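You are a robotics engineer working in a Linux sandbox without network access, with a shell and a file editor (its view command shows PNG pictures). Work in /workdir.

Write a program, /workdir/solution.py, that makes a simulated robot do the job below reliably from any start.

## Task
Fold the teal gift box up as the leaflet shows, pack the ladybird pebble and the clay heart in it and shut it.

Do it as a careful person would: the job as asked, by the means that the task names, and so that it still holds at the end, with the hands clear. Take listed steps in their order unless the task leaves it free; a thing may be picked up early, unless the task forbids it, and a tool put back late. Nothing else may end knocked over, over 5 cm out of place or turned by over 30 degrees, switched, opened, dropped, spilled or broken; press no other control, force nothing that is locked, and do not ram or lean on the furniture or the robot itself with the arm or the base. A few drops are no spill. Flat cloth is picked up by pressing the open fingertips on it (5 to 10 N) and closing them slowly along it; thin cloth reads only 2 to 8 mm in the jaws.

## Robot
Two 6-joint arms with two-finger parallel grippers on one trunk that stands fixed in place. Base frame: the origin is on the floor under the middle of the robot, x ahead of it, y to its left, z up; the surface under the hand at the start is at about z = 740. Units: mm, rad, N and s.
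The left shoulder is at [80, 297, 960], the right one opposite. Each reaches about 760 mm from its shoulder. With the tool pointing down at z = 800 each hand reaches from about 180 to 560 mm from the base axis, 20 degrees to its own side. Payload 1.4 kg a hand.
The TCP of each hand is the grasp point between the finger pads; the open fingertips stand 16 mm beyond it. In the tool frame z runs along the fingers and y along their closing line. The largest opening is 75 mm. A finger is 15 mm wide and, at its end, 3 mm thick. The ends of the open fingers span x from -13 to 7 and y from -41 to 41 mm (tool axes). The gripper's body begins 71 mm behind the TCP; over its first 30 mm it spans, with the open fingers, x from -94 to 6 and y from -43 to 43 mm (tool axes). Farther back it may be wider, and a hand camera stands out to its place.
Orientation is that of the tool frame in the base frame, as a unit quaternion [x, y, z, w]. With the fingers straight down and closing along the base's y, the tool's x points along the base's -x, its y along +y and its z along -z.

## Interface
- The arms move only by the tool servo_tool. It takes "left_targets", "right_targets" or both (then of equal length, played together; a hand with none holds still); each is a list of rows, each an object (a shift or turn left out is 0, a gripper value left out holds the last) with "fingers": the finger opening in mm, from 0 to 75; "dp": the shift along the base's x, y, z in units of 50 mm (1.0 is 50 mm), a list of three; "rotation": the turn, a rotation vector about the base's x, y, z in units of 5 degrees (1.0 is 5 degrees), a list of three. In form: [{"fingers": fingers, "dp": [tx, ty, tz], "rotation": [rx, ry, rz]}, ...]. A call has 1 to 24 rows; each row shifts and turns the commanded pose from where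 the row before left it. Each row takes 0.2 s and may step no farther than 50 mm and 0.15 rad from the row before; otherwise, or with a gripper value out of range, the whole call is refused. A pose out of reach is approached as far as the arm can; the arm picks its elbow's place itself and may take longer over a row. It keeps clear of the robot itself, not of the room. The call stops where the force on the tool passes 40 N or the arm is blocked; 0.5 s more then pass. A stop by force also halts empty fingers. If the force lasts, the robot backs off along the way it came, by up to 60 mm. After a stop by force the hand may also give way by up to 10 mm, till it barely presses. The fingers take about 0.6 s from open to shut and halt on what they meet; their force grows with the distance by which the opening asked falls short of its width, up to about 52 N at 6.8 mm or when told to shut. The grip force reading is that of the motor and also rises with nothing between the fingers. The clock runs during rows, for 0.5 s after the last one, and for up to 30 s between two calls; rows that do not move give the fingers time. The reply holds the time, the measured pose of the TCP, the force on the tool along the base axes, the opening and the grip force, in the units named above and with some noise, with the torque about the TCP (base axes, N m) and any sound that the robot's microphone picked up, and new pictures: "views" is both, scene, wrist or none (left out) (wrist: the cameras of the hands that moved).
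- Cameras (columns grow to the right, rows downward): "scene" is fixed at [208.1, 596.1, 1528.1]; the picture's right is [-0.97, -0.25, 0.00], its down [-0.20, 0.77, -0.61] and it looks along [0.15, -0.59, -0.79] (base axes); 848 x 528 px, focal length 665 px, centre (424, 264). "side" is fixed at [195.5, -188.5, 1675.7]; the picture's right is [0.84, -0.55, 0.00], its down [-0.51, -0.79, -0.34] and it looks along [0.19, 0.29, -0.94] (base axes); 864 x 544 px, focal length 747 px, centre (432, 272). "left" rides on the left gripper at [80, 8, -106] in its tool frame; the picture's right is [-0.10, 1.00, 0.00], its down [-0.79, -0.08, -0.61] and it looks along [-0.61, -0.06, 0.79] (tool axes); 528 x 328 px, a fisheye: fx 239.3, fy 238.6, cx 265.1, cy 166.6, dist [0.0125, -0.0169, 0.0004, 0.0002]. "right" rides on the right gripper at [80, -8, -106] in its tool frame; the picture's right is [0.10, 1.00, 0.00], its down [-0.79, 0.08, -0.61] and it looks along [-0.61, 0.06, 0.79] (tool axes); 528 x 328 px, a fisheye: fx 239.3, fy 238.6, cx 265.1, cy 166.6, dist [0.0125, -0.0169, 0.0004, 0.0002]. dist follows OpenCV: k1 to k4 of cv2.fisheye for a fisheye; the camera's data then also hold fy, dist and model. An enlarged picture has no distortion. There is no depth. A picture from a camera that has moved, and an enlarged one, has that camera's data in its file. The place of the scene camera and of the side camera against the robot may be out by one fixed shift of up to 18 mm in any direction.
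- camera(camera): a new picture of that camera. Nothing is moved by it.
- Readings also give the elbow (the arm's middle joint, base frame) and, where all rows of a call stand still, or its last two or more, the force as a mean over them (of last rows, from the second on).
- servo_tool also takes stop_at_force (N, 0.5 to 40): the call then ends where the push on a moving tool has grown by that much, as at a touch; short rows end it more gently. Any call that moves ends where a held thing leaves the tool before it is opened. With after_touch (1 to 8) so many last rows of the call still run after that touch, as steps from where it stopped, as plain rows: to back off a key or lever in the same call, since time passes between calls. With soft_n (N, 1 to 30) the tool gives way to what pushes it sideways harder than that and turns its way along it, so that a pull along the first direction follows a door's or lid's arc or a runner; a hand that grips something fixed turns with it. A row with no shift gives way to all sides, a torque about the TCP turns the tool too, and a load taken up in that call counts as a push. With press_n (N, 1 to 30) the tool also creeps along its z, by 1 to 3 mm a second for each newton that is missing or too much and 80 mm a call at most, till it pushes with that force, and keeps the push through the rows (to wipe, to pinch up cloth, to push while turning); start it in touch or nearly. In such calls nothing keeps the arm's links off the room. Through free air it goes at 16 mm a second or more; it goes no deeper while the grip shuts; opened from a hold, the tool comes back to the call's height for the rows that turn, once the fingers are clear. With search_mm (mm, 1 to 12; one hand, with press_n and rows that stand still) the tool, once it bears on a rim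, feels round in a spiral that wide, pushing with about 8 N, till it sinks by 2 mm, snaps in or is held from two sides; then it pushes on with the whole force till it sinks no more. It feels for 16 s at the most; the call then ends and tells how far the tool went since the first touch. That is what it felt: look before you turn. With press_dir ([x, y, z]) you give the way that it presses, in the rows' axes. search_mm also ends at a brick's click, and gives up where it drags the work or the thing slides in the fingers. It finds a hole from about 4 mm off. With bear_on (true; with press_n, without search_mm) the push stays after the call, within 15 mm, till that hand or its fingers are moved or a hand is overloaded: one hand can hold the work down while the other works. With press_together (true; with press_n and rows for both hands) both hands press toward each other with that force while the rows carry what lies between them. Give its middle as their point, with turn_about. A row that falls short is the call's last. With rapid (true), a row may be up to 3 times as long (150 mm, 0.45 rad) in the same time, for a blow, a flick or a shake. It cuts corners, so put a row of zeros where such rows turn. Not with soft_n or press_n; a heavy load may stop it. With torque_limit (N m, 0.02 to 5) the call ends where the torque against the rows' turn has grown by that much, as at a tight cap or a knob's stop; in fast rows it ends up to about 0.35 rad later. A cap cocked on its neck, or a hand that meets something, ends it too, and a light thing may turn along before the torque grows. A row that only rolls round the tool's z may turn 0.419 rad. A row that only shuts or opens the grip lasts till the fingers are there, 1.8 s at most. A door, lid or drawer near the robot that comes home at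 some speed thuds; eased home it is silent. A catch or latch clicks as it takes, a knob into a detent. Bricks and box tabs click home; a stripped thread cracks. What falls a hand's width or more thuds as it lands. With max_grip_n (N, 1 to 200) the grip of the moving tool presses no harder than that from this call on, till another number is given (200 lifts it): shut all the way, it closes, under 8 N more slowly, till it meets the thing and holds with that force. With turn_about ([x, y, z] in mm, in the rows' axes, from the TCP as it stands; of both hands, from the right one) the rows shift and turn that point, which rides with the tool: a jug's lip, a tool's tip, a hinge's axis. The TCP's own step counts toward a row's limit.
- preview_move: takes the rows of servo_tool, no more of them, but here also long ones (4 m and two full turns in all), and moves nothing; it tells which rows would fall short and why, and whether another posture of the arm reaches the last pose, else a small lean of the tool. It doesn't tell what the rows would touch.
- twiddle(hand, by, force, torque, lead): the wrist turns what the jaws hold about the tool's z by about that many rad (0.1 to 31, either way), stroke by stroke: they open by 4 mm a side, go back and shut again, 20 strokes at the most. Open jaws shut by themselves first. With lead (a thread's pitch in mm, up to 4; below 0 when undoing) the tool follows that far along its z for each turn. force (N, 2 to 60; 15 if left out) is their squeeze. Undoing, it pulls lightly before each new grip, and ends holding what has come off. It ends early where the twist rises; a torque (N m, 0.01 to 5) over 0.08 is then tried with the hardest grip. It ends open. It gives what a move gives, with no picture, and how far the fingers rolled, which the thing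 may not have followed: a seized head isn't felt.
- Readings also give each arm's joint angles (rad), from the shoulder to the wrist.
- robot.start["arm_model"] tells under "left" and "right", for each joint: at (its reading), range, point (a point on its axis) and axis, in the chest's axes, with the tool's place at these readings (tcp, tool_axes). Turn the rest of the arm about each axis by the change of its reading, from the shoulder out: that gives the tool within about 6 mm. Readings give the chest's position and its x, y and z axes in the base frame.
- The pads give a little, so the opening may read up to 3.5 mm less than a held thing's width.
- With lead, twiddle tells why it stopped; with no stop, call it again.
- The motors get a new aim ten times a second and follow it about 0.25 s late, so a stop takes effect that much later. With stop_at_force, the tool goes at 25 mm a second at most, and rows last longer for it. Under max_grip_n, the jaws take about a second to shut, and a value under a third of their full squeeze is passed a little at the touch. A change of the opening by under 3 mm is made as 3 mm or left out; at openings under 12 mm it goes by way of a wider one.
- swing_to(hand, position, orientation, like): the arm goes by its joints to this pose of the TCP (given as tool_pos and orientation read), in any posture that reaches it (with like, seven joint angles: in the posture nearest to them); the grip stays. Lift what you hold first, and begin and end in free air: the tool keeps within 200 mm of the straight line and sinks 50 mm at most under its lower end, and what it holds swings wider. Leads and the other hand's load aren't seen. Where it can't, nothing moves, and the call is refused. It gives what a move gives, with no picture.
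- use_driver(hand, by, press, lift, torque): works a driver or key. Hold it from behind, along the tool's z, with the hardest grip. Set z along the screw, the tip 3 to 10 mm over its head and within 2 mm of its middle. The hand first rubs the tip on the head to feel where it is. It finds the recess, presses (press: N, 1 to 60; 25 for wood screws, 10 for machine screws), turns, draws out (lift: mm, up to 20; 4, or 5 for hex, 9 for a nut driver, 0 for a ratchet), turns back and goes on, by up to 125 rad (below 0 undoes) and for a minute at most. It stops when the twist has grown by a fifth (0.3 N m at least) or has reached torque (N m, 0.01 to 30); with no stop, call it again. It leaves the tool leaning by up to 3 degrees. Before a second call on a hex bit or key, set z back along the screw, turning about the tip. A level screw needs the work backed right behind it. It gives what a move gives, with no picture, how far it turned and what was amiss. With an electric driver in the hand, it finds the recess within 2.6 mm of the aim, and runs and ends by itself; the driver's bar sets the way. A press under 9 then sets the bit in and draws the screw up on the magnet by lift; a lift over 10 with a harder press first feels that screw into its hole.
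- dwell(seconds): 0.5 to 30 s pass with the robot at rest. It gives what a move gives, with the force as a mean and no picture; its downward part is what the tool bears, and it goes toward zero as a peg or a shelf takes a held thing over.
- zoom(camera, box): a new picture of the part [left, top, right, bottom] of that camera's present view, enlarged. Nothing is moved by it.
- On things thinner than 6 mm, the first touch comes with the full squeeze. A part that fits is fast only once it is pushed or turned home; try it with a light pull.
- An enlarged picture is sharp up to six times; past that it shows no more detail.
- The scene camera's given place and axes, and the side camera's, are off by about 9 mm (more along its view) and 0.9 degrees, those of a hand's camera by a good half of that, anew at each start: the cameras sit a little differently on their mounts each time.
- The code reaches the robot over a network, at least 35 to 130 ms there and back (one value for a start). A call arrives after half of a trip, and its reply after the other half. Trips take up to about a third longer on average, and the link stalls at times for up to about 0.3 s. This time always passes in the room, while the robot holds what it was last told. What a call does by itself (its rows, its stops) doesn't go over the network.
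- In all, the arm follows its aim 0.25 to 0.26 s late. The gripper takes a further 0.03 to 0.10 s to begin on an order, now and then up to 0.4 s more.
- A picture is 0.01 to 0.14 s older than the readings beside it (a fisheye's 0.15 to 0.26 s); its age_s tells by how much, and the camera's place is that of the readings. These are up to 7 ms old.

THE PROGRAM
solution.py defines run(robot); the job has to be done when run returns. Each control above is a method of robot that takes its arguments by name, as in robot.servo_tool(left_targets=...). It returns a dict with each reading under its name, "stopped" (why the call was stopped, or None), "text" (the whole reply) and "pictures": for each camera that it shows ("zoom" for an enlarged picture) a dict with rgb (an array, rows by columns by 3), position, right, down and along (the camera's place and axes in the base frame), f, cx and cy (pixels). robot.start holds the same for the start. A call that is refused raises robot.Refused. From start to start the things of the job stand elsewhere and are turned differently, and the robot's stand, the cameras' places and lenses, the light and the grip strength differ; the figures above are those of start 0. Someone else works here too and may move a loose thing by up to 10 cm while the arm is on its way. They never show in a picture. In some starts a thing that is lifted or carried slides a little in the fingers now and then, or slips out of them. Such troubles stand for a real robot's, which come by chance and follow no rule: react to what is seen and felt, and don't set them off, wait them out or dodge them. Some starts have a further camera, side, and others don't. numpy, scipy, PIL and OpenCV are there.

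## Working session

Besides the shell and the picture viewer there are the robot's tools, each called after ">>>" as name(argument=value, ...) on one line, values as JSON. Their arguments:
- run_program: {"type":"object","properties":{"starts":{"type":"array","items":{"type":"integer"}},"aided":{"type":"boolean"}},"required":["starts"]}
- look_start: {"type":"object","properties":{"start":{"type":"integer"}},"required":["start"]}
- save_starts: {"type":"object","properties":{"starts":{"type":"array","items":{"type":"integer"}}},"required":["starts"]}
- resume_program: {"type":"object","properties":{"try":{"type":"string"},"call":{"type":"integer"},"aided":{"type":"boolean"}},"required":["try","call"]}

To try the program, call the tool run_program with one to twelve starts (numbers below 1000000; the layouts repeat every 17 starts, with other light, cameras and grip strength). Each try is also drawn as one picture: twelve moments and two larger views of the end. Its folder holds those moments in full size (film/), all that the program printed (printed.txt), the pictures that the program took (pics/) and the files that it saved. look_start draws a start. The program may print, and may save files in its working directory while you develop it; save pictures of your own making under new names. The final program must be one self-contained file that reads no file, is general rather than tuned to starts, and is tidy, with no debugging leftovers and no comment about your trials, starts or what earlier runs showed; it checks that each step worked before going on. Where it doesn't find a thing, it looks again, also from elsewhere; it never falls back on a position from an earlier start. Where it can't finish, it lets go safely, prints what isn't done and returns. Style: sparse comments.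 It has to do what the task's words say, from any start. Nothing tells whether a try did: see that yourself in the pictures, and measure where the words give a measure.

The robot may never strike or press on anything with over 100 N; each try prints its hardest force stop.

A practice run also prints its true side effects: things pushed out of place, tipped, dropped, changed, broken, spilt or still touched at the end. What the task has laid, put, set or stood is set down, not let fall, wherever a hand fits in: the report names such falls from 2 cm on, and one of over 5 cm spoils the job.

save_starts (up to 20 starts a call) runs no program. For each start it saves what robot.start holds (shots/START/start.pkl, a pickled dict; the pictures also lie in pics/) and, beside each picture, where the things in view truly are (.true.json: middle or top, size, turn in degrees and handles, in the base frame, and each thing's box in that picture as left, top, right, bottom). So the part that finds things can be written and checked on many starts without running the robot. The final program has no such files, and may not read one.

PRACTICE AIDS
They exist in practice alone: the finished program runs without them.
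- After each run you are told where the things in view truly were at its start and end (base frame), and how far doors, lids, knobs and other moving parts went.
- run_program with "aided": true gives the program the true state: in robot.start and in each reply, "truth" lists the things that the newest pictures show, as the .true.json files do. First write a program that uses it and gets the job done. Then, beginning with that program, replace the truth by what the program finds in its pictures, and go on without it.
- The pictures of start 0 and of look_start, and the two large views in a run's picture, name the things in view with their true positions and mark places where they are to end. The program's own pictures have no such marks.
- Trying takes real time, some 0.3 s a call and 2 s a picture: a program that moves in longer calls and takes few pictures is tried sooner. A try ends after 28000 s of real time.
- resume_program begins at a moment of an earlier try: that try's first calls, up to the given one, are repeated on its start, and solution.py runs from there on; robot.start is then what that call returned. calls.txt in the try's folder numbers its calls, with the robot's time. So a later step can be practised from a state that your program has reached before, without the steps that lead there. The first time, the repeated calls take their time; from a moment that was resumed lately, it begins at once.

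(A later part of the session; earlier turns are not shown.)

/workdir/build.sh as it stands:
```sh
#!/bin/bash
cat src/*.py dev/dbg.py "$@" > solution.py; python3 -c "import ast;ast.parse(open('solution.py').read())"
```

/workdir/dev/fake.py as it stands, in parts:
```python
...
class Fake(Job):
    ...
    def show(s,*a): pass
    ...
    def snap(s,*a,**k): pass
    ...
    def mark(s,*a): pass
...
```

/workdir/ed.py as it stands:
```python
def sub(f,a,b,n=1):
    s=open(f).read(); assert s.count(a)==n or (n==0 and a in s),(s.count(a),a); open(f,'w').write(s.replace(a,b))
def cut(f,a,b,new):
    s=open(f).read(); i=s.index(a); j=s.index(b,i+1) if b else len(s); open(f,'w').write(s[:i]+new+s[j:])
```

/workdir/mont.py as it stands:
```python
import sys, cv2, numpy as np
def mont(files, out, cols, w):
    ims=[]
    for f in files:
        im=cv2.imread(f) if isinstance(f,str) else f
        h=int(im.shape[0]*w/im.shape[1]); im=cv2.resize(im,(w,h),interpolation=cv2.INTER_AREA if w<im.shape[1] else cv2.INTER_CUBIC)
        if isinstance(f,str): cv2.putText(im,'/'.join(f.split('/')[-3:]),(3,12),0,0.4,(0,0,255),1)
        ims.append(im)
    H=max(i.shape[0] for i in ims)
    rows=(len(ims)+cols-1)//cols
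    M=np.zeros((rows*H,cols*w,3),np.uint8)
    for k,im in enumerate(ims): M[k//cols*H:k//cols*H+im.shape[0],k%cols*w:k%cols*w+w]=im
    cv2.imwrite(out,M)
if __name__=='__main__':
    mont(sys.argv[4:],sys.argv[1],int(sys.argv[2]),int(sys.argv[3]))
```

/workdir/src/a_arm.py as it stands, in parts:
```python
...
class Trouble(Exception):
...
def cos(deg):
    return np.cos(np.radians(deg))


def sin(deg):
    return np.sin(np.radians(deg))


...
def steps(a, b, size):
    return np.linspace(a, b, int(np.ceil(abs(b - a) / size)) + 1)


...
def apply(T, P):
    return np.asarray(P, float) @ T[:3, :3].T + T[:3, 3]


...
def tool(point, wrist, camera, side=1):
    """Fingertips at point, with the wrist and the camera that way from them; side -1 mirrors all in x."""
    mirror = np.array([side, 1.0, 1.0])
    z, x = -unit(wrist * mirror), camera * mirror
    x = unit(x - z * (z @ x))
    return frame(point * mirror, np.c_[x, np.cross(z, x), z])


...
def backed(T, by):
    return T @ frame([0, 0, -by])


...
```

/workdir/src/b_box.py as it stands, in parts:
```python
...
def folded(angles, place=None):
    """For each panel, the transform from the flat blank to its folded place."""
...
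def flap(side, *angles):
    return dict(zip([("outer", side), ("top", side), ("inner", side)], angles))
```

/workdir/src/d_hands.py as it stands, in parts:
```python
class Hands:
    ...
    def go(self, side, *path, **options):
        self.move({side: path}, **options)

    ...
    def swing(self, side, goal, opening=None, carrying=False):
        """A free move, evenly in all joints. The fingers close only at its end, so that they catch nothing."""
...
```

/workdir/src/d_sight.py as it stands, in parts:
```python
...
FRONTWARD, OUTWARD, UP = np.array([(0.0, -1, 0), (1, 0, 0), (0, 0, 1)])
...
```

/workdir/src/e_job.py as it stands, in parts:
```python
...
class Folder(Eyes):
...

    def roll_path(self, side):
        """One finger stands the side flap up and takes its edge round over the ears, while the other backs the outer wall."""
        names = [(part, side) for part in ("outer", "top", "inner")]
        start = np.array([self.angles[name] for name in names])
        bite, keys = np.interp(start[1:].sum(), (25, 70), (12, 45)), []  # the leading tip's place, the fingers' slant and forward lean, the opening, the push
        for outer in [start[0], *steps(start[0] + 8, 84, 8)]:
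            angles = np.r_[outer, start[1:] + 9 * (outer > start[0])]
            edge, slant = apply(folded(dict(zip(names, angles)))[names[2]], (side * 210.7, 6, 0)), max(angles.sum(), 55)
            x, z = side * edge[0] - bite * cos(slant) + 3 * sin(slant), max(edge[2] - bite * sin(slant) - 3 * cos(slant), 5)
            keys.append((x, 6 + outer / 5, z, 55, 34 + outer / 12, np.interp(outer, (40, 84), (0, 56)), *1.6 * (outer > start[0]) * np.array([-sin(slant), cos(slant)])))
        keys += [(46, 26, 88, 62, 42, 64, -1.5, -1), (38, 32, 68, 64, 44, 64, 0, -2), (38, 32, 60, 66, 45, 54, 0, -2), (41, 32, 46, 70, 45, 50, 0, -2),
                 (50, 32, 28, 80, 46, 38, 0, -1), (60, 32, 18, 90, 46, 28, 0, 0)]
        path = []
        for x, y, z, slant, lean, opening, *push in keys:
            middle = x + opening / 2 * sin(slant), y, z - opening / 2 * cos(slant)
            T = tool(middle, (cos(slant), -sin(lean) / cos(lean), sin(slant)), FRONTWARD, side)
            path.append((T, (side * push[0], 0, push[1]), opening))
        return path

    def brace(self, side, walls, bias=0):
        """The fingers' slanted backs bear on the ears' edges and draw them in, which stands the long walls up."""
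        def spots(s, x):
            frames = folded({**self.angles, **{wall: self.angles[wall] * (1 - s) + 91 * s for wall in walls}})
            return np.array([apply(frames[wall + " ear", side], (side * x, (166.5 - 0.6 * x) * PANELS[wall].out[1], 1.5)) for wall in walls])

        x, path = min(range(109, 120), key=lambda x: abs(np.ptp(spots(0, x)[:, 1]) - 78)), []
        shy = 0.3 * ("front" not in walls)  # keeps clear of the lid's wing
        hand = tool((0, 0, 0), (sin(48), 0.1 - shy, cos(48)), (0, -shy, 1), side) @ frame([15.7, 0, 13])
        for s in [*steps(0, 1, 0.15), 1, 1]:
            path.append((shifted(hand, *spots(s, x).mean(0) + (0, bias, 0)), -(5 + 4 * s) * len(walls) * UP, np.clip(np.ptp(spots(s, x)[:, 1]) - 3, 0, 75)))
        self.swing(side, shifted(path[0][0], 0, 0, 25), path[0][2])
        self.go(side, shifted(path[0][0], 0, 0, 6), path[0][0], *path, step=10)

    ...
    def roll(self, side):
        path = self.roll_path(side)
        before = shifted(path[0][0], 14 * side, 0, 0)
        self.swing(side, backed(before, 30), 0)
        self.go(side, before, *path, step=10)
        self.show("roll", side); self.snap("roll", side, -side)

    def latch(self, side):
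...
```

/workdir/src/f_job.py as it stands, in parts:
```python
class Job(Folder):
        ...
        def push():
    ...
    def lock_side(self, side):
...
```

```bash
cd /workdir && cat dev/dbg.py; ls runs | tail -14; cat runs/112*/out.txt | cut -c1-220 | head -60
```

```text
import pickle, builtins, traceback, zlib, base64, time, sys
np.set_printoptions(precision=1, suppress=True, linewidth=200)
_out=open('out.txt','w')
def print(*a): builtins.print(*a,file=_out,flush=True)
TN={'front wall':'front','back wall':'back','lid':'lid','tuck flap':'tuck'}
for _s,_n in NAME.items():
    for _a,_b in (('front ear','front ear'),('back ear','back ear'),('lid wing','wing'),('outer wall','outer'),('wall top','top'),('inner wall','inner')): TN[f'{_n} {_a}']=(_b,_s)
def short(k): return k if isinstance(k,str) else ''.join(w[0] for w in k[0].split())+'?RL'[k[1]]
def fmt(A): return ' '.join(f'{short(k)}={v:.0f}' for k,v in A.items() if abs(v)>1.5)
class Spy:
    def __init__(s,robot):
        s.r=robot; s.start=robot.start; s.Refused=robot.Refused; s.n=globals().get('N0',0); s.truth={}; s.log=[]; s.moved=0; s.t=0; s.note(robot.start)
    def note(s,r):
        for t in r.get('truth',[]): s.truth[t['name'].replace('teal gift box ','')]=dict(t,n=s.n)
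    def fresh(s): return {k:t for k,t in s.truth.items() if t['n']>=s.moved}
    def true_angles(s): return {TN[k]:s.fresh()[k]['now'] for k in TN if k in s.fresh()}
    def __getattr__(s,name):
        def f(**kw):
            r=getattr(s.r,name)(**kw); s.n+=1
            if 'left_tool_pos' in r: s.moved=s.n; s.t=r['time']; s.last=r
            s.note(r)
            s.log.append(dict(n=s.n,name=name,r={k:v for k,v in r.items() if k!='pictures'}))
            for l in r['text'].split('\n'):
                if not l.startswith(('left_','right_','time','chest','left joints','right joints','taken','stops so far')) and 'times; it has' not in l and l.strip(): print('  >>',s.n,l[:200])
            return r
        return f
class Debug:
    trace=0
    def go(s,side,*path,**kw):
        if not s.trace or len(path)<8: return super().go(side,*path,**kw)
        for k in range(0,len(path),s.trace):
            super().go(side,*path[k:k+s.trace],**dict(kw,views='wrist')); T,G=s.pose(side),s.aim(side); b=s.robot.truth['teal gift box']
            s.save(s.robot.last['pictures'][NAME[side]],'tr')
            print('  ',s.robot.n,k+s.trace,T[:3,3].round(),'e',(T-G)[:3,3].round(),np.degrees(rotvec(T[:3,:3]@G[:3,:3].T)).round(),'F',(s.box[:3,:3].T@s.robot.last[NAME[side]+'_wrist_force']).round(),'o',s.arms[side].opening,'g',s.robot.last[NAME[side]+'_gripper_force'],b['centre'],b['yaw'],fmt(s.robot.true_angles()))
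    def show(s,tag,*sides):
        for h in sides:
            T,G=s.pose(h),s.aim(h)
            print('   #',s.robot.n,tag,'?RL'[h],'p',T[:3,3],'err',(T-G)[:3,3],'F',s.box[:3,:3].T@s.robot.last[NAME[h]+'_wrist_force'],'o',s.arms[h].opening,'g',s.robot.last[NAME[h]+'_gripper_force'])
    def save(s,p,tag): cv2.imwrite(f'p{s.robot.n:03d}_{tag}.jpg',p['rgb'][...,::-1])
    def snap(s,tag,*cams,at=(0,20,60),w=520,quiet=False):
        for cam in cams or ('scene',):
            if cam in NAME: s.save(s.robot.camera(camera=NAME[cam])['pictures'][NAME[cam]],tag); continue
            if not hasattr(s,'_c'+cam): setattr(s,'_c'+cam,s.robot.camera(camera=cam)['pictures'][cam])
            c=getattr(s,'_c'+cam); d=apply(s.box,at)-c['position']; z=d@c['along']
            u=d@c['right']/z*c['f']+c['cx']; v=d@c['down']/z*c['f']+c['cy']; k=w/2*c['f']/z
            s.save(s.robot.zoom(camera=cam,box=[int(max(0,u-k)),int(max(0,v-k*.63)),int(min(u+k,c['rgb'].shape[1])),int(min(v+k*.63,c['rgb'].shape[0]))])['pictures']['zoom'],tag)
        b=s.robot.truth.get('teal gift box')
        if b and not quiet: print(s.robot.n,' ',tag,b['centre'],b['yaw'],b['tilt'],fmt({k:v for k,v in s.robot.true_angles().items() if abs(v-s.angles[k])>1.5}))
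    def note(s,*a): print(s.robot.n,*a)
    def mark(s,tag):
        st=dict(job={k:getattr(s,k,None) for k in ('place','angles','station','outset','G','bearing','latched')},table=vars(s.table),items={h:i.place for h,i in s.items.items()},
                arms={h:{k:getattr(a,k) for k in ('errors','command','aim_q','load','lead','mount')} for h,a in s.arms.items()},
                start=dict(arm_model=s.robot.start['arm_model'],pictures={n:dict(s.robot.start['pictures'][n],rgb=0*s.robot.start['pictures'][n]['rgb']) for n in NAME.values()}))
        open(f'mark_{tag}.txt','w').write(f'\nSTATE={base64.b64encode(zlib.compress(pickle.dumps(st)))!r}\nN0={s.robot.n}\n'); print('MARK',tag,s.robot.n,f't={s.robot.t:.0f} cpu={time.process_time():.0f}')
    def restore(s,st):
        vars(s).update(st['job']); s.table=Table.__new__(Table); vars(s.table).update(st['table'])
        for h in NAME: vars(s.arms[h]).update(st['arms'][h]); s.items[h].place=st['items'][h]
RAW=[]; LOOKS=[]
class View(View):
    def __init__(s,picture,pose,balls):
        RAW.append((dict(picture,rgb=cv2.imencode('.jpg',picture['rgb'][...,::-1],[1,96,7,0x111111])[1]),pose,balls)); super().__init__(picture,pose,balls)
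class Oracle(Debug,Job):
    cheat=False; patience=3
    def recover(s):
        s.patience-=1
        if s.patience<0: raise KeyboardInterrupt
        super().recover()
    def mine(s,x,y,yaw):
        T=s.G@on_table(x,y,yaw); return np.array([*T[:2,3],wrap(np.degrees(np.arctan2(T[1,0],T[0,0]))+90)-90])
    def true_place(s):
        t=s.robot.fresh(); b=s.robot.truth['teal gift box']
        F=folded({**s.angles,**s.robot.true_angles()}); P=[[0,0]]; Q=[b['centre'][:2]]
        for k,n in TN.items():
            if k in t and (isinstance(n,str) or n[0] in('outer','top','inner')): P.append(apply(F[n],PANELS[n].hinge)[:2]); Q.append(t[k]['pivot'][:2])
        P,Q=np.array(P)@[1,1j],np.array(Q)@[1,1j]; z=np.sum((Q-Q.mean())*np.conj(P-P.mean()))+3000*np.exp(1j*np.radians(b['yaw'])); z/=abs(z); c=Q.mean()-z*P.mean()
        return np.array([c.real,c.imag,np.degrees(np.angle(z))] if np.abs(c+z*P-Q).max()<2 else [*b['centre'][:2],b['yaw']])
    def calibrate(s,shots):
        pickle.dump((RAW[-len(shots):],[(a.name,q) for a,q,_ in shots]),open(f'cal{s.robot.n}.pkl','wb'))
        r=super().calibrate(shots); s.snap('cal'); s.G=s.box@inv(on_table(*s.true_place())); return r
    def look(s,*guesses,**kw):
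        RAW.clear(); d=dict(n=s.robot.n,place=s.place,angles=dict(s.angles),guesses=guesses,kw=kw,who=sys._getframe(1).f_code.co_name); fail=None
        try: super().look(*guesses,**kw)
        except Trouble as e: fail=e
        s.snap(d['who'],quiet=True); P=s.mine(*s.true_place()); A=s.robot.true_angles(); tilt=s.robot.truth['teal gift box']['tilt']
        LOOKS.append(dict(d,raw=RAW[:],arms={h:dict(vars(a)) for h,a in s.arms.items()},last={k:v for k,v in s.robot.last.items() if k not in('truth','pictures')},true=(P,A,tilt),got=(s.place,dict(s.angles))))
        print(s.robot.n,d['who'],P,*[f'tilt {tilt}']*(tilt>1),fmt({k:v for k,v in A.items() if abs(v-d['angles'][k])>1.5}),'| err',(s.place-P+180)%360-180,fmt({k:s.angles[k]-v for k,v in A.items()}),f'sh {s.fit.share:.2f}','FAIL'*bool(fail),'BAD'*bool(norm((s.place-P+180)%360-180)>4 or max([abs(s.angles[k]-v) for k,v in A.items()],default=0)>8))
        if s.cheat and (fail or norm(s.place-P)>2.5 or max([abs(s.angles[k]-v) for k,v in A.items()],default=0)>4): s.place=P; s.angles={**s.angles,**A}; print('   CHEAT')
        elif fail: raise fail
    def track(s,*a):
        s.fit=super().track(*a); return s.fit
    def find(s,item):
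        super().find(item); t=s.robot.truth.get(item.name)
        if t: P=s.mine(*t['centre'][:2],t['yaw']); print(s.robot.n,item.name,P,t['centre'][2],t['tilt'],'err',item.place[:2]-P[:2],round(wrap(item.place[2]-P[2])))
def run(robot):
    spy=Spy(robot)
    try:
        st=pickle.loads(zlib.decompress(base64.b64decode(STATE))) if 'STATE' in globals() else None
        if st: spy.start=dict(spy.start,**st['start'])
        j=Oracle(spy)
        if st: j.restore(st)
        main(j)
    except Trouble as e: print('TROUBLE',e)
    except KeyboardInterrupt: print('ABORT')
    except Exception: print(traceback.format_exc())
    finally: pickle.dump(spy.log,open('log.pkl','wb')); pickle.dump(LOOKS,open('looks.pkl','wb'))
def chain(j,first='prepare',last='close'):
    names=[f.__name__ for f in j.STEPS]
    for n in names[names.index(first):names.index(last)+1]: getattr(j,n)(); j.mark(n)
def closeup(j,side,P,half,tag):
    arm,lens=j.arms[side],j.lenses[side]; m=np.clip(lens.project(apply(inv(arm.camera(arm.links)),P)),half,lens.size-half)
    j.save(j.robot.zoom(camera=arm.name,box=[int(p) for p in (*m-half,*m+half)])['pictures']['zoom'],tag)
108_start31
109_start31
110_start32
111_start17
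111_start18
111_start20
111_start21
111_start22
111_start24
111_start25
111_start27
111_start28
111_start33
112_start33
371 stand_walls [422.   -0.8 -89.9] feR=94 | err [ 0.3 -0.4 -0. ] iL=3 feR=5 sh 0.93  
378 stand_walls [421.9  -0.7 -90. ] front=90 back=91 feL=102 beL=93 wL=-2 iL=20 feR=94 | err [ 1.   0.7 -0. ] back=-2 lid=3 feL=-2 beL=4 wL=2 iL=3 feR=5 sh 0.82  
   # 381 roll R p [72.  33.6 24.9] err [-2.   1.6  6.9] F [ 3.1 -3.6  4.3] o 27.7 g 0.9
383   roll [423.0, -6.0, 741.0] -91.0 0 feL=102 beL=93 feR=90 oR=90 tR=16 iR=138
  >> 384 stopped in row 5 (right hand): the held thing left the tool; the commanded pose is now the measured one
  >> 386 stopped in row 20 (right hand): the held thing left the tool; the commanded pose is now the measured one
  >> 387 stopped in row 3 (right hand): the held thing left the tool; the commanded pose is now the measured one
   # 388 latch R p [85.9 34.5 11.7] err [ 7.7  2.5 -1.3] F [-1.7  1.7 22. ] o 11.9 g 0.6
389   latch [425.0, -7.0, 741.0] -90.0 0 feL=102 feR=90 oR=90 tR=62 iR=116
400 lock_side [424.2  -1.2 -88.8] iL=20 feR=89 beR=89 oR=52 tR=36 iR=74 | err [1.3 0.5 0. ] wL=2 iL=3 beR=-2 wR=2 tR=-2 sh 0.93  
MARK a 400 t=717 cpu=6
405 stand_walls [424.2  -1.2 -88.8] iL=20 beR=89 tR=36 | err [1.1 0.5 0. ] wL=2 iL=3 beR=-2 wR=2 tR=-2 sh 0.93  
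412 stand_walls [424.2  -1.  -88.7] front=91 back=91 beL=91 iL=20 beR=89 | err [1. 1. 0.] lid=2 beL=5 iL=3 beR=-3 sh 0.83  
   # 414 roll R p [53.9 44.5 50.6] err [-20.1  12.5  32.6] F [ 15.4 -11.4  15.1] o 54.9 g 54.1
416   roll [439.0, 5.0, 748.0] -85.0 5 front=92 back=92 feL=117 beL=110 wL=-8 oL=5 feR=100 beR=135 oR=74 tR=-3 iR=119
  >> 418 the right forearm leant on something, up to 8 N
   # 419 latch R p [80.9 43.9 18.3] err [-52.9  11.9   5.3] F [-7.5 -3.6 25.5] o 57.8 g 44.7
420   latch [443.0, 8.0, 741.0] -87.0 0 front=84 feL=112 beL=93 feR=96 beR=96 oR=81 tR=8 iR=112
  >> 422 the right forearm leant on something, up to 5 N
   # 422 latch R p [82.3 43.9 14.8] err [-57.8  11.9   1.8] F [ -2.5 -10.9  29.1] o 57.6 g 43.6
423   latch [444.0, 8.0, 741.0] -87.0 0 front=85 back=87 feL=113 beL=93 feR=95 beR=96 oR=83 tR=8 iR=112
  >> 424 the right forearm leant on something, up to 7 N
   # 425 latch R p [83.8 44.7 18.5] err [-50.   12.7   5.5] F [-7.6 -2.5 26.8] o 57.4 g 43.2
426   latch [445.0, 8.0, 741.0] -88.0 0 front=85 back=87 feL=116 beR=90 oR=80 tR=9 iR=113
  >> 428 the right forearm leant on something, up to 6 N
   # 428 latch R p [84.7 44.4 15.1] err [-55.5  12.4   2.2] F [  0.  -12.   30.9] o 57.2 g 53.6
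429   latch [446.0, 8.0, 741.0] -88.0 0 front=86 back=88 feL=117 beR=89 oR=81 tR=8 iR=115
  >> 430 the right forearm leant on something, up to 7 N
   # 431 latch R p [85.3 43.8 16. ] err [-48.5  11.8   3. ] F [-8.  -3.9 26.9] o 57.2 g 53.2
432   latch [446.0, 8.0, 741.0] -89.0 0 front=86 feL=120 beL=99 beR=88 oR=80 tR=7 iR=115
  >> 434 the right forearm leant on something, up to 7 N
   # 434 latch R p [86.5 43.5 13.8] err [-53.7  11.5   0.8] F [ -0.8 -10.9  33.1] o 57.1 g 52.0
435   latch [447.0, 8.0, 741.0] -89.0 0 front=86 feL=121 beL=100 beR=90 oR=81 tR=2 iR=120
  >> 436 the right forearm leant on something, up to 6 N
   # 437 latch R p [86.2 44.4 15.7] err [-47.6  12.4   2.7] F [-10.   -2.6  27.8] o 57.1 g 51.7
438   latch [448.0, 8.0, 741.0] -89.0 0 front=86 feL=123 beL=101 beR=88 oR=80 tR=3 iR=118
  >> 440 the right forearm leant on something, up to 9 N
   # 440 latch R p [87.1 43.9 13.7] err [-53.   11.9   0.7] F [  0.  -12.   34.1] o 56.7 g 51.0
441   latch [448.0, 8.0, 741.0] -90.0 0 front=87 feL=124 beL=102 beR=89 oR=81 tR=2 iR=120
  >> 442 the right forearm leant on something, up to 7 N
   # 443 latch R p [87.3 44.4 14.3] err [-46.5  12.4   1.3] F [-9.6 -2.1 29.5] o 56.5 g 50.5
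444   latch [448.0, 8.0, 741.0] -90.0 0 front=87 feL=126 beL=103 beR=88 oR=79 tR=3 iR=118
  >> 446 the right forearm leant on something, up to 6 N
   # 446 latch R p [88.4 44.2 13.6] err [-51.8  12.2   0.6] F [ -0.7 -12.1  34. ] o 56.3 g 48.6
447   latch [449.0, 8.0, 741.0] -90.0 0 front=87 feL=127 beL=104 beR=89 oR=80 tR=2 iR=119
  >> 448 the right forearm leant on something, up to 5 N
459 lock_side [ 282.3 -229.6  -26.2] tilt 64 front=74 back=69 lid=-5 feL=98 beL=78 beR=83 oR=-2 tR=-4 iR=69 | err [ 142.9 -130.4  -62.5] front=17 back=20 lid=7 feL=2 beL=18 beR=3 wR=2 oR=53 tR=39 iR=7 sh 0.08 FAIL BAD
TROUBLE the box isn't to be made out
```

```bash
cd /workdir && cat > /tmp/e.py <<'E'
import sys; sys.path.insert(0,'.')
from ed import *
f='src/e_job.py'
cut(f,'    def roll_path(self, side):','    def brace(', '''    def first_roll(self, side):
        """One finger stands the side flap up and takes its edge round over the ears."""
        names = list(flap(side, 0, 0, 0))
        start = np.array([self.angles[name] for name in names])
        bite = np.interp(start[1:].sum(), (25, 70), (12, 45))
        for outer in [start[0], *steps(start[0] + 8, 84, 8)]:
            angles = np.r_[outer, start[1:] + 9 * (outer > start[0])]
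            edge, slant = apply(folded(dict(zip(names, angles)))[names[2]], (side * 210.7, 6, 0)), max(angles.sum(), 55)
            x, z = side * edge[0] - bite * cos(slant) + 3 * sin(slant), max(edge[2] - bite * sin(slant) - 3 * cos(slant), 5)
            yield x, 6 + outer / 5, z, 55, 34 + outer / 12, np.interp(outer, (40, 84), (0, 56)), *1.6 * (outer > start[0]) * np.array([-sin(slant), cos(slant)])
        yield from [(46, 26, 88, 62, 42, 64, -1.5, -1), (38, 32, 68, 64, 44, 64, 0, -2), (38, 32, 60, 66, 45, 54, 0, -2)]

    def second_roll(self, side):
        """A side flap that has sprung back is stood up by its outer face."""
        for outer in steps(self.angles["outer", side] - 6, 90, 7):
            slant, opening = np.interp(outer, (44, 90), (35, 60)), np.interp(outer, (44, 90), (62, 50))
            yield 86 + 44 * cos(outer) - opening * sin(slant), 26, 44 * sin(outer) + opening * cos(slant), slant, 42, opening, -1.5, 0

    def roll_path(self, side):
        """The leading finger turns the inner wall down into the tray, while the other backs the outer wall."""
        outer, top, inner = (self.angles[name] for name in flap(side, 0, 0, 0))
        keys = self.second_roll(side) if outer > 30 and top + inner > 60 else self.first_roll(side)
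        path = []
        for x, y, z, slant, lean, opening, *push in [*keys, (41, 32, 46, 70, 45, 50, 0, -2), (50, 32, 28, 80, 46, 38, 0, -1), (60, 32, 18, 90, 46, 28, 0, 0)]:
            middle = x + opening / 2 * sin(slant), y, z - opening / 2 * cos(slant)
            T = tool(middle, (cos(slant), -sin(lean) / cos(lean), sin(slant)), FRONTWARD, side)
            path.append((T, (side * push[0], 0, push[1]), opening))
        return path

''')
sub(f,'''        self.swing(side, backed(before, 30), 0)
        self.go(side, before, *path, step=10)
        self.show("roll", side); self.snap("roll", side, -side)
''','''        self.swing(side, backed(before, 30), path[0][2])
        self.go(side, before, *path, step=10)
        self.show("roll", side); self.snap("roll", side, -side)
        if self.arms[side].opening > 42:
            raise Trouble("the side wall jammed")
''')
E
python3 /tmp/e.py
grep -h " roll [RL] p" runs/1[01]*/out.txt | sed 's/.* err/err/' | awk '{print}' | sed 's/F .*\] o/o/' | sort -t o -k2 | tail -50 | tr '\n' ';' | cut -c1-2500; cat t27.py
```

```text
err [3.4 1.2 6.4] o 25.9 g 2.3;err [3.5 0.5 6.9] o 26.1 g 2.7;err [2.3 0.7 6.8] o 26.1 g 3.0;err [-2.5  2.4  6.9] o 26.1 g 3.7;err [2.2 0.5 5.9] o 26.2 g 2.1;err [2.8 1.2 6.9] o 26.2 g 2.1;err [-1.5  1.4  5.5] o 26.2 g 2.9;err [3.  1.3 6.6] o 26.2 g 2.9;err [3.6 0.2 6.6] o 26.3 g 2.4;err [2.9 0.6 6.8] o 26.3 g 2.7;err [-1.5  0.6  6.1] o 26.3 g 2.8;err [2.2 1.4 6.7] o 26.4 g 2.9;err [4.4 1.4 6.8] o 26.5 g 2.0;err [-1.3 -0.2  6.1] o 26.5 g 2.4;err [4.2 1.3 6.4] o 26.5 g 2.7;err [-1.4 -0.7  5. ] o 26.6 g 2.8;err [-1.9 -0.4  3.9] o 27.1 g 3.3;err [-1.   4.7  7.9] o 27.7 g 0.3;err [-2.   1.6  6.9] o 27.7 g 0.9;err [3.4 1.4 6.4] o 27.7 g 1.5;err [-2.1 -0.3  6.1] o 27.7 g 1.6;err [3.7 1.  6.4] o 27.7 g 1.9;err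 [-3.6  5.8  7.5] o 27.8 g 1.1;err [-1.9  0.1  6.4] o 27.9 g 1.8;err [2.7 0.8 6.6] o 27.9 g 1.9;err [2.7 1.9 7.3] o 28.0 g 0.0;err [-1.5  2.2  6.3] o 28.0 g 1.4;err [5.1 1.6 7.2] o 28.0 g 2.2;err [-5.7  9.4 12.2] o 28.1 g 1.3;err [3.8 0.1 6.6] o 28.1 g 1.3;err [-2.6  1.5  7.3] o 28.1 g 2.0;err [2.2 1.8 6.5] o 28.2 g 0.6;err [4.9 0.3 7.1] o 28.2 g 1.6;err [4.3 2.5 8. ] o 28.2 g 1.9;err [4.6 1.2 7.6] o 28.2 g 1.9;err [-2.4  1.1  5.5] o 28.2 g 2.0;err [-2.9  2.1  6.3] o 28.2 g 2.1;err [-2.5 -0.3  6.1] o 28.2 g 2.6;err [-3.9  1.3  6.5] o 28.3 g 0.4;err [3.8 1.1 7.1] o 28.3 g 1.2;err [4.2 0.6 6.5] o 28.3 g 1.5;err [-3.8  4.8 11. ] o 28.4 g 1.8;err [-2.4  1.8  8.2] o 28.4 g 2.2;err [-3.4  0.7  5.7] o 28.6 g 2.4;err [-1.8  1.4  7.3] o 29.2 g 0.1;err [-9.2 21.3 32.7] o 30.8 g 44.3;err [-20.1  12.5  32.6] o 54.9 g 54.1;
from t25 import *
import traceback
G=Fake.play.__globals__; G['print']=lambda *a:None
for st in map(int,sys.argv[1:]):
    j,views=survey(st); j.table=Table(views,j.place)
    for it in j.items.values(): j.spot(it,views)
    worst={}; B=j.table.balls
    for a in j.arms.values():
        a.q=a.aim_q
        def tg(goal,load,a=a,f=a.target):
            r=f(goal,load); b=a.balls(a.aim_q,a.opening); d=(norm(b[:,None,:3]-B[:,:3],axis=-1)-B[:,3]).min(1)-b[:,3]
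            fr=sys._getframe(1)
            while fr.f_code.co_name in('move','go','swing','<listcomp>','visit'): fr=fr.f_back
            k=fr.f_code.co_name+a.name[0]; worst[k]=min(worst.get(k,(999,0)),(round(d.min()),int(d.argmin()))); return r
        a.target=tg
    j.spot=lambda *a:True; j.view=lambda *a:None
    def carry(item,side,s,e,h,f=j.carry):
        Y=inv(s)@on_table(*item.place); f(item,side,s,e,h); E=e@Y; item.place=np.r_[E[:2,3],np.degrees(np.arctan2(E[1,0],E[0,0]))]; log.append(f'{item.name[:4]}{"?RL"[side]}{np.degrees(np.arccos(-s[2,2])):.0f}>{item.place[:2].round()}')
    j.carry=carry; log=[]
    try:
        for side in NAME:
            for l in LOOKOUTS:
                t=j.table; j.table=None; j.visit(side,l,75); j.table=t
        worst={'S'+k:v for k,v in worst.items()}
        for f in Job.STEPS: f(j)
    except Exception as e: print('  FAIL',[x.name for x in traceback.extract_tb(e.__traceback__)][1:],e)
    print(st,j.station,j.outset,*log,{k:v for k,v in worst.items() if v[0]<25})
```

```bash
cd /workdir && grep -l "21.3 32.7" runs/1[01]*/out.txt | while read f; do echo $f; grep -B3 -A8 "21.3 32.7" $f | cut -c1-200; done
```

```text
runs/111_start21/out.txt
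MARK turn_ears 332 t=602 cpu=38
343 stand_walls [419.7  -1.3 -88. ] feR=92 iR=21 | err [ 0.3  0.6 -0.1] iL=3 feR=7 iR=2 sh 0.93  
350 stand_walls [419.6  -1.3 -88. ] front=86 back=92 feL=101 beL=96 wL=-4 iL=20 feR=92 | err [ 1.   1.4 -0.2] back=-2 lid=3 feL=-3 beL=2 wL=5 iL=3 feR=7 sh 0.77  
   # 353 roll R p [64.8 53.3 50.7] err [-9.2 21.3 32.7] F [ 9.2 -8.4 12.1] o 30.8 g 44.3
355   roll [428.0, 10.0, 745.0] -81.0 2 front=87 feL=103 beL=110 wL=-4 oL=2 feR=89 beR=89 wR=8 oR=88 tR=-3 iR=138
  >> 357 stopped in row 17 (right hand): the held thing left the tool; the commanded pose is now the measured one
   # 358 latch R p [79.8 32.9  7.7] err [-0.2  0.9 -5.3] F [-0.1  1.9 21.8] o 12.2 g 1.4
359   latch [423.0, 12.0, 741.0] -85.0 0 front=88 feL=108 beL=111 wL=-4 feR=90 beR=90 oR=90 tR=73 iR=107
  >> 360 heard: click
   # 361 latch R p [80.1 30.1  3.2] err [-6.3 -1.9 -9.8] F [ 5.4 -1.8 25.3] o 14.3 g 24.5
362   latch [423.0, 12.0, 741.0] -85.0 0 front=88 lid=-3 feL=109 beL=111 wL=-4 feR=90 beR=90 oR=90 tR=86 iR=94
  >> 363 stopped in row 3 (right hand): the held thing left the tool; the commanded pose is now the measured one
```

```bash
cd /workdir && cat > dev/x2.py <<'E'
def main(j):
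    j.FORCES=(20,); j.LAST=18
    j.lock_side(1); j.mark('a')
    j.FORCES=(23, 26, 26, 28, 28, 30, 30, 32, 32, 33); j.LAST=25
    j.lock_side(1)
    j.FORCES=(); j.LAST=16
    j.lock_side(-1); j.mark('b')
    j.FORCES=(23, 26, 26, 28, 28, 30, 30, 32, 32, 33); j.LAST=25
    j.lock_side(-1)
    j.lock_side(1)
E
./build.sh runs/111_start33/mark_turn_ears.txt dev/x2.py; tail -1 runs/111_start33/mark_turn_ears.txt
```

```text
N0=359
```

>>> resume_program(try="111_start33", call=359, aided=true)

```text
start 33: the program ran to its end; ended at 787 s after 71 calls; force stops 1, the hardest at 105 N; side effects: gift box left back ear is still touched; gift box right inner is still touched; gift box left inner is still touched; picture: runs/113_start33/film.png
truly, at the start (base frame, mm): teal gift box middle [510.0, 73.0, 741.0], turned 116.0 degrees; ladybird pebble middle [507.0, 266.0, 751.0], turned 7.0 degrees; teal gift box inside top [506.0, 71.0, 743.0], turned 116.0 degrees; clay heart middle [466.0, -190.0, 748.0], turned -73.0 degrees; white one-by-four window frame middle [422.0, -493.0, 761.0], turned 93.0 degrees; black one-by-two brick middle [418.0, -574.0, 752.0], turned -88.0 degrees; orange three-by-eight building plate middle [499.0, -525.0, 745.0], turned 89.0 degrees; pink two-by-three brick middle [574.0, -485.0, 752.0], turned -88.0 degrees; pink two-by-three brick middle [573.0, -563.0, 752.0], turned 89.0 degrees; mercury ball middle [473.0, 663.0, 773.0], turned -170.0 degrees; light blue two-by-four brick middle [637.0, -494.0, 752.0], turned -87.0 degrees; teal gift box right inner wall middle [431.0, 235.0, 741.0], turned to -0.0 degrees (shut 90.0, open 0.0); white two-by-three brick middle [639.0, -580.0, 752.0], turned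 93.0 degrees; teal gift box left lid wing middle [410.0, -81.0, 741.0], turned to 0.0 degrees (shut 90.0, open 0.0); teal gift box right wall top middle [445.0, 206.0, 741.0], turned to -0.0 degrees (shut 90.0, open 0.0)
truly, at the end (base frame, mm): teal gift box middle [438.0, -10.0, 742.0], turned -76.0 degrees; ladybird pebble middle [524.0, 301.0, 751.0], turned -30.0 degrees; teal gift box inside top [442.0, -9.0, 743.0], turned -76.0 degrees; clay heart middle [508.0, -309.0, 748.0], turned -14.0 degrees; teal gift box left back ear middle [466.0, 63.0, 774.0], turned to 138.5 degrees (shut 90.0, open 0.0); teal gift box right back ear middle [495.0, -76.0, 776.0], turned to 96.5 degrees (shut 90.0, open 0.0); teal gift box left outer wall middle [410.0, 100.0, 742.0], turned to 0.1 degrees (shut 90.0, open 0.0); teal gift box left front ear middle [383.0, 60.0, 776.0], turned to 85.4 degrees (shut 90.0, open 0.0); teal gift box right lid wing middle [545.0, -80.0, 843.0], turned to -1.1 degrees (shut 90.0, open 0.0); teal gift box right inner wall middle [462.0, -101.0, 802.0], turned to 77.2 degrees (shut 90.0, open 0.0); teal gift box right wall top middle [469.0, -129.0, 792.0], turned to 38.6 degrees (shut 90.0, open 0.0); teal gift box right outer wall middle [464.0, -110.0, 765.0], turned to 50.4 degrees (shut 90.0, open 0.0); teal gift box left wall top middle [401.0, 133.0, 742.0], turned to -5.5 degrees (shut 90.0, open 0.0); teal gift box back wall middle [495.0, 4.0, 771.0], turned to 71.1 degrees (shut 90.0, open 0.0); teal gift box lid middle [521.0, 11.0, 844.0], turned to -1.5 degrees (shut 90.0, open 0.0); teal gift box right front ear middle [422.0, -94.0, 775.0], turned to 98.5 degrees (shut 90.0, open 0.0)
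truly, parts that move: teal gift box right inner wall turns from 90 (shut) to 0 (open) degrees: -0 at the start, -0 to 140.6 on the way, 77.2 at the end; teal gift box left lid wing turns from 90 (shut) to 0 (open) degrees: 0 at the start, -4.8 to 0 on the way, -4.8 at the end; teal gift box right wall top turns from 90 (shut) to 0 (open) degrees: -0 at the start, -0 to 67.7 on the way, 38.6 at the end; teal gift box left inner wall turns from 90 (shut) to 0 (open) degrees: 19.9 at the start, 19.9 to 19.9 on the way, 19.9 at the end; teal gift box left wall top turns from 90 (shut) to 0 (open) degrees: 0.6 at the start, -5.5 to 0.6 on the way, -5.5 at the end; teal gift box right front ear turns from 90 (shut) to 0 (open) degrees: 93.5 at the start, 86 to 99 on the way, 98.5 at the end; teal gift box right outer wall turns from 90 (shut) to 0 (open) degrees: 0 at the start, 0 to 90.5 on the way, 50.4 at the end; teal gift box left front ear turns from 90 (shut) to 0 (open) degrees: 99.9 at the start, 85.4 to 106.1 on the way, 85.4 at the end
```

```bash
cd /workdir && cat runs/113*/out.txt | cut -c1-260 | tail -22; ls runs/113_start33/*.jpg | xargs -n1 basename | tr '\n' ' '; cat dump.py; tail -22 runs/113_start33/calls.txt | cut -c1-200
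```

```text
   # 381 roll R p [69.2 42.1 31.7] err [-4.8 10.1 13.7] F [ 3.8 -2.   1. ] o 27.9 g 1.7
383   roll [427.0, -5.0, 741.0] -88.0 0 feL=104 beL=101 wL=-4 feR=90 oR=90 tR=10 iR=140
  >> 385 stopped in row 21 (right hand): the held thing left the tool; the commanded pose is now the measured one
   # 386 latch R p [82.1 36.2 12. ] err [ 3.3  4.3 -1. ] F [-0.8  2.6 19.1] o 10.6 g 1.9
387   latch [427.0, -4.0, 741.0] -89.0 0 feL=106 beL=103 wL=-2 feR=90 oR=90 tR=64 iR=115
398 lock_side [425.2   1.4 -87.9] iL=20 feR=90 beR=89 oR=52 tR=38 iR=73 | err [ 1.8 -0.6  0.1] iL=3 feR=8 beR=5 wR=4 oR=46 tR=48 iR=18 sh 0.84  BAD
MARK a 398 t=714 cpu=6
403 stand_walls [425.2   1.4 -87.9] iL=20 feR=90 beR=89 oR=52 tR=38 iR=73 | err [ 1.4 -0.5  0. ] iL=3 feR=8 beR=5 wR=3 oR=46 tR=48 iR=18 sh 0.84  BAD
410 stand_walls [425.2   1.5 -88. ] front=91 back=90 feL=102 beL=92 iL=20 feR=90 beR=89 | err [ 2.1 -0.6 -0. ] lid=2 feL=-2 beL=4 iL=3 feR=8 beR=5 sh 0.70  
   # 415 latch R p [82.5 61.9 53.9] err [ 4.9 29.9 40.9] F [ 2.5 -8.2 29.1] o 12.1 g 0.0
416   latch [440.0, -2.0, 742.0] -81.0 0 lid=-7 feL=96 beL=100 beR=101 wR=-8 oR=53 tR=39 iR=82
   # 418 latch R p [81.7 64.6 53.4] err [-2.2 32.6 40.4] F [ 4.7 -8.4 30.7] o 11.9 g 0.1
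419   latch [440.0, -2.0, 742.0] -80.0 0 lid=-9 feL=96 beL=102 beR=102 wR=-11 oR=53 tR=37 iR=83
   # 421 latch R p [83.  67.9 51.7] err [ 5.4 35.9 38.7] F [-0.1 -4.1 28.5] o 12.2 g 0.0
422   latch [441.0, -2.0, 742.0] -80.0 0 front=89 back=85 feL=96 beL=104 beR=103 wR=-12 oR=51 tR=48 iR=72
   # 424 latch R p [78.4 75.7 50.2] err [-5.5 43.7 37.2] F [ 3.   0.6 24.6] o 12.2 g 0.1
425   latch [441.0, -2.0, 742.0] -80.0 0 back=77 lid=-5 feL=96 beL=109 feR=86 beR=96 wR=-7 oR=49 tR=42 iR=75
   # 427 latch R p [77.4 74.2 48.7] err [-0.1 42.2 35.7] F [ 0.2  3.2 22.8] o 13.0 g 2.7
428   latch [441.0, -2.0, 741.0] -80.0 0 back=77 lid=-3 feL=96 beL=111 feR=92 beR=97 wR=-4 oR=50 tR=51 iR=67
  >> 429 stopped in row 24 (right hand): the arm was blocked (hand on something outside); the commanded pose is now the measured one
  >> 430 stopped in row 4 (left hand): the force on the tool passed its limit at 105 N (the readings are from after the stop); the commanded pose is now the measured one
TROUBLE a move was cut short (stopped in row 4 (left hand): the force on the tool passed its limit at 105 N (the readings are from after the stop); the commanded pose is now the measured one)
p371_stand_walls.jpg p378_stand_walls.jpg p382_roll.jpg p383_roll.jpg p387_latch.jpg p398_lock_side.jpg p403_stand_walls.jpg p410_stand_walls.jpg p416_latch.jpg p419_latch.jpg p422_latch.jpg p425_latch.jpg p428_latch.jpg import pickle,sys
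d,a,b=sys.argv[1],int(sys.argv[2]),int(sys.argv[3])
for e in pickle.load(open(f'runs/{d}/log.pkl','rb')):
    r=e['r']
    if a<=e['n']<=b and 'time' in r:
        print(e['n'],e['name'][:5],r['time'],*[f"| {h[0]} {r[h+'_tool_pos']} o{r[h+'_opening']} g{r[h+'_gripper_force']} F{[round(x) for x in r[h+'_wrist_force']]}" for h in (sys.argv[4:] or ('left','right'))],(r['stopped'] or '')[11:34])
409 730.3 s zoom
410 731.1 s zoom
411 735.6 s servo_tool
412 737.4 s servo_tool
413 739.4 s servo_tool
414 744.8 s servo_tool
415 746.7 s servo_tool
416 746.8 s camera
417 752.2 s servo_tool
418 754.8 s servo_tool
419 754.8 s camera
420 760.2 s servo_tool
421 763.0 s servo_tool
422 763.0 s camera
423 768.5 s servo_tool
424 771.4 s servo_tool
425 771.5 s camera
426 776.9 s servo_tool
427 779.9 s servo_tool
428 779.9 s camera
429 785.8 s servo_tool
430 787.5 s servo_tool
```

```bash
cd /workdir && python3 dump.py 113_start33 404 430; cat lk.py; cat t28.py; rm -f v/m.png; python3 mont.py v/m.png 3 520 runs/113_start33/p398* runs/113_start33/p410* runs/113_start33/p416* runs/113_start33/p428* $(ls runs/113_start33/film/* | tail -2)
```

```text
404 servo 724.4 | l [420.3, 62.7, 840.8] o68.0 g0.1 F[-1, 0, 2] | r [376.5, -250.8, 904.4] o0.0 g41.1 F[-4, 1, -1] 
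405 servo 728.0 | l [420.7, 65.6, 805.5] o34.6 g0.1 F[-2, 1, 22] | r [376.5, -250.8, 904.4] o0.0 g41.2 F[-3, 1, 0] 
406 servo 729.1 | l [420.9, 65.9, 805.6] o34.6 g0.0 F[-2, 0, 21] | r [376.5, -250.8, 904.4] o0.0 g41.4 F[-3, 0, -1] 
407 dwell 730.1 | l [420.9, 65.9, 805.6] o34.6 g0.0 F[-2, 1, 21] | r [376.5, -250.8, 904.4] o0.0 g41.7 F[-2, 1, 0] 
411 servo 735.6 | l [421.0, 68.4, 806.0] o34.6 g0.0 F[-1, 2, 21] | r [461.9, -98.2, 834.0] o25.7 g0.0 F[-3, -6, 4] 
412 servo 737.4 | l [423.1, 66.8, 806.0] o34.9 g0.1 F[-1, 1, 20] | r [483.8, -81.0, 810.4] o25.6 g0.0 F[-5, -4, 14] 
413 servo 739.4 | l [423.2, 66.7, 806.1] o34.9 g0.0 F[-1, 1, 20] | r [485.1, -79.5, 810.3] o12.1 g0.1 F[-7, -3, 13] 
414 servo 744.8 | l [423.8, 66.5, 805.6] o35.3 g0.0 F[-2, 1, 19] | r [482.7, -87.2, 797.8] o12.1 g0.0 F[-8, -1, 29] 
415 servo 746.7 | l [423.9, 66.5, 805.6] o35.3 g0.0 F[-1, 1, 19] | r [482.8, -87.1, 797.4] o12.1 g0.0 F[-8, -3, 29] 
417 servo 752.2 | l [424.3, 66.3, 805.7] o35.5 g0.0 F[0, 1, 20] | r [484.2, -86.3, 797.1] o11.9 g0.0 F[-10, -6, 34] 
418 servo 754.8 | l [424.9, 66.2, 805.7] o35.3 g0.0 F[-1, 2, 20] | r [485.6, -85.7, 796.9] o11.9 g0.1 F[-8, -5, 31] 
420 servo 760.2 | l [426.0, 66.0, 806.0] o35.5 g0.1 F[-1, 2, 20] | r [488.4, -87.0, 795.4] o12.2 g0.1 F[-2, 0, 27] 
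421 servo 763.0 | l [426.3, 65.9, 806.1] o35.3 g0.0 F[-2, 1, 20] | r [488.7, -87.4, 795.0] o12.2 g0.0 F[-4, 0, 28] 
423 servo 768.5 | l [427.9, 65.4, 806.4] o35.5 g0.0 F[-2, 1, 19] | r [490.3, -87.0, 794.1] o12.1 g0.0 F[-4, -6, 28] 
424 servo 771.4 | l [434.9, 64.9, 807.7] o35.6 g0.6 F[0, 0, 20] | r [496.5, -82.3, 793.4] o12.2 g0.1 F[1, -3, 25] 
426 servo 776.9 | l [435.0, 64.5, 807.7] o35.5 g0.3 F[-2, 1, 18] | r [495.0, -81.4, 791.9] o12.6 g1.5 F[6, 2, 24] 
427 servo 779.9 | l [435.1, 64.4, 807.6] o35.6 g0.9 F[-2, 0, 18] | r [494.8, -82.2, 791.8] o13.0 g2.7 F[3, 0, 23] 
429 servo 785.8 | l [432.2, 63.0, 806.2] o35.5 g0.2 F[-3, 1, 20] | r [504.1, -78.1, 807.6] o12.2 g0.0 F[-2, -2, 3] row 24 (right hand): th
430 servo 787.5 | l [432.1, 64.6, 767.3] o35.5 g0.0 F[0, 0, 2] | r [506.0, -70.6, 808.0] o12.4 g0.0 F[1, 1, 1] row 4 (left hand): the 
# lk.py RUN n n ... : overlay of looks
from t15 import *
def looks(run): return pickle.load(open(f'runs/{run}/looks.pkl','rb'))
def mk(raw): p,pose,balls=raw; return View(dict(p,rgb=cv2.imdecode(p['rgb'],1)[...,::-1].copy()),pose,balls)
def tile(ims,cols,w=420):
    ims=[cv2.resize(i,(w,int(w*i.shape[0]/i.shape[1])),interpolation=cv2.INTER_AREA) for i in ims]; rows=[]
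    for k in range(0,len(ims),cols):
        r=ims[k:k+cols]; h=max(i.shape[0] for i in r); rows.append(np.hstack([np.pad(i,((0,h-i.shape[0]),(0,0),(0,0))) for i in r]+[np.zeros((h,w*(cols-len(r)),3),'u1')]))
    cv2.imwrite('v/m.png',np.vstack(rows))
if __name__=='__main__':
    L=looks(sys.argv[1]); ims=[]
    for n in sys.argv[2:]:
        d=[d for d in L if d['n']<int(n)][-1]
        for raw in d['raw'][:2]:
            im=overlay(mk(raw),folded(d['got'][1],d['got'][0])); cv2.putText(im,f"{n} {d['who']}",(5,20),0,.6,(0,0,255),2); ims.append(im)
    tile(ims,4)
import sys,re,pickle; sys.path.insert(0,'dev')
from fake import load
globals().update(load())
for d in sys.argv[1:]:
    L={e['n']:e for e in pickle.load(open(f'runs/{d}/log.pkl','rb'))}; K=pickle.load(open(f'runs/{d}/looks.pkl','rb'))
    import zlib,base64
    g={}; exec(open(f'runs/{d}/mark_survey.txt').read(),g); G=pickle.loads(zlib.decompress(base64.b64decode(g['STATE'])))['job']['G']
    arms={}
    for h in NAME: arms[h]=Arm.__new__(Arm); vars(arms[h]).update(K[-1]['arms'][h])
    print(d)
    for l in open(f'runs/{d}/out.txt'):
        m=re.match(r'   # (\d+) latch (.)',l)
        if not m: continue
        n=int(m[1]); h=1 if m[2]=='R' else -1; a=arms[h]; a.read(L[n]['r'])
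        if n>420 and d.endswith('22'): break
        t={x['name']:x for x in L[n+1]['r']['truth']}; b=t['teal gift box']; top=t.get(f'teal gift box {NAME[h]} wall top',{}).get('now')
        T=inv(G@on_table(*b['centre'][:2],b['yaw']))@a.pose
        print(' ',n,m[2],'tips',T[:3,3],'palm',apply(T,(5,0,-87)),'F',round(L[n]['r'][NAME[h]+'_wrist_force'][2]),top)
```

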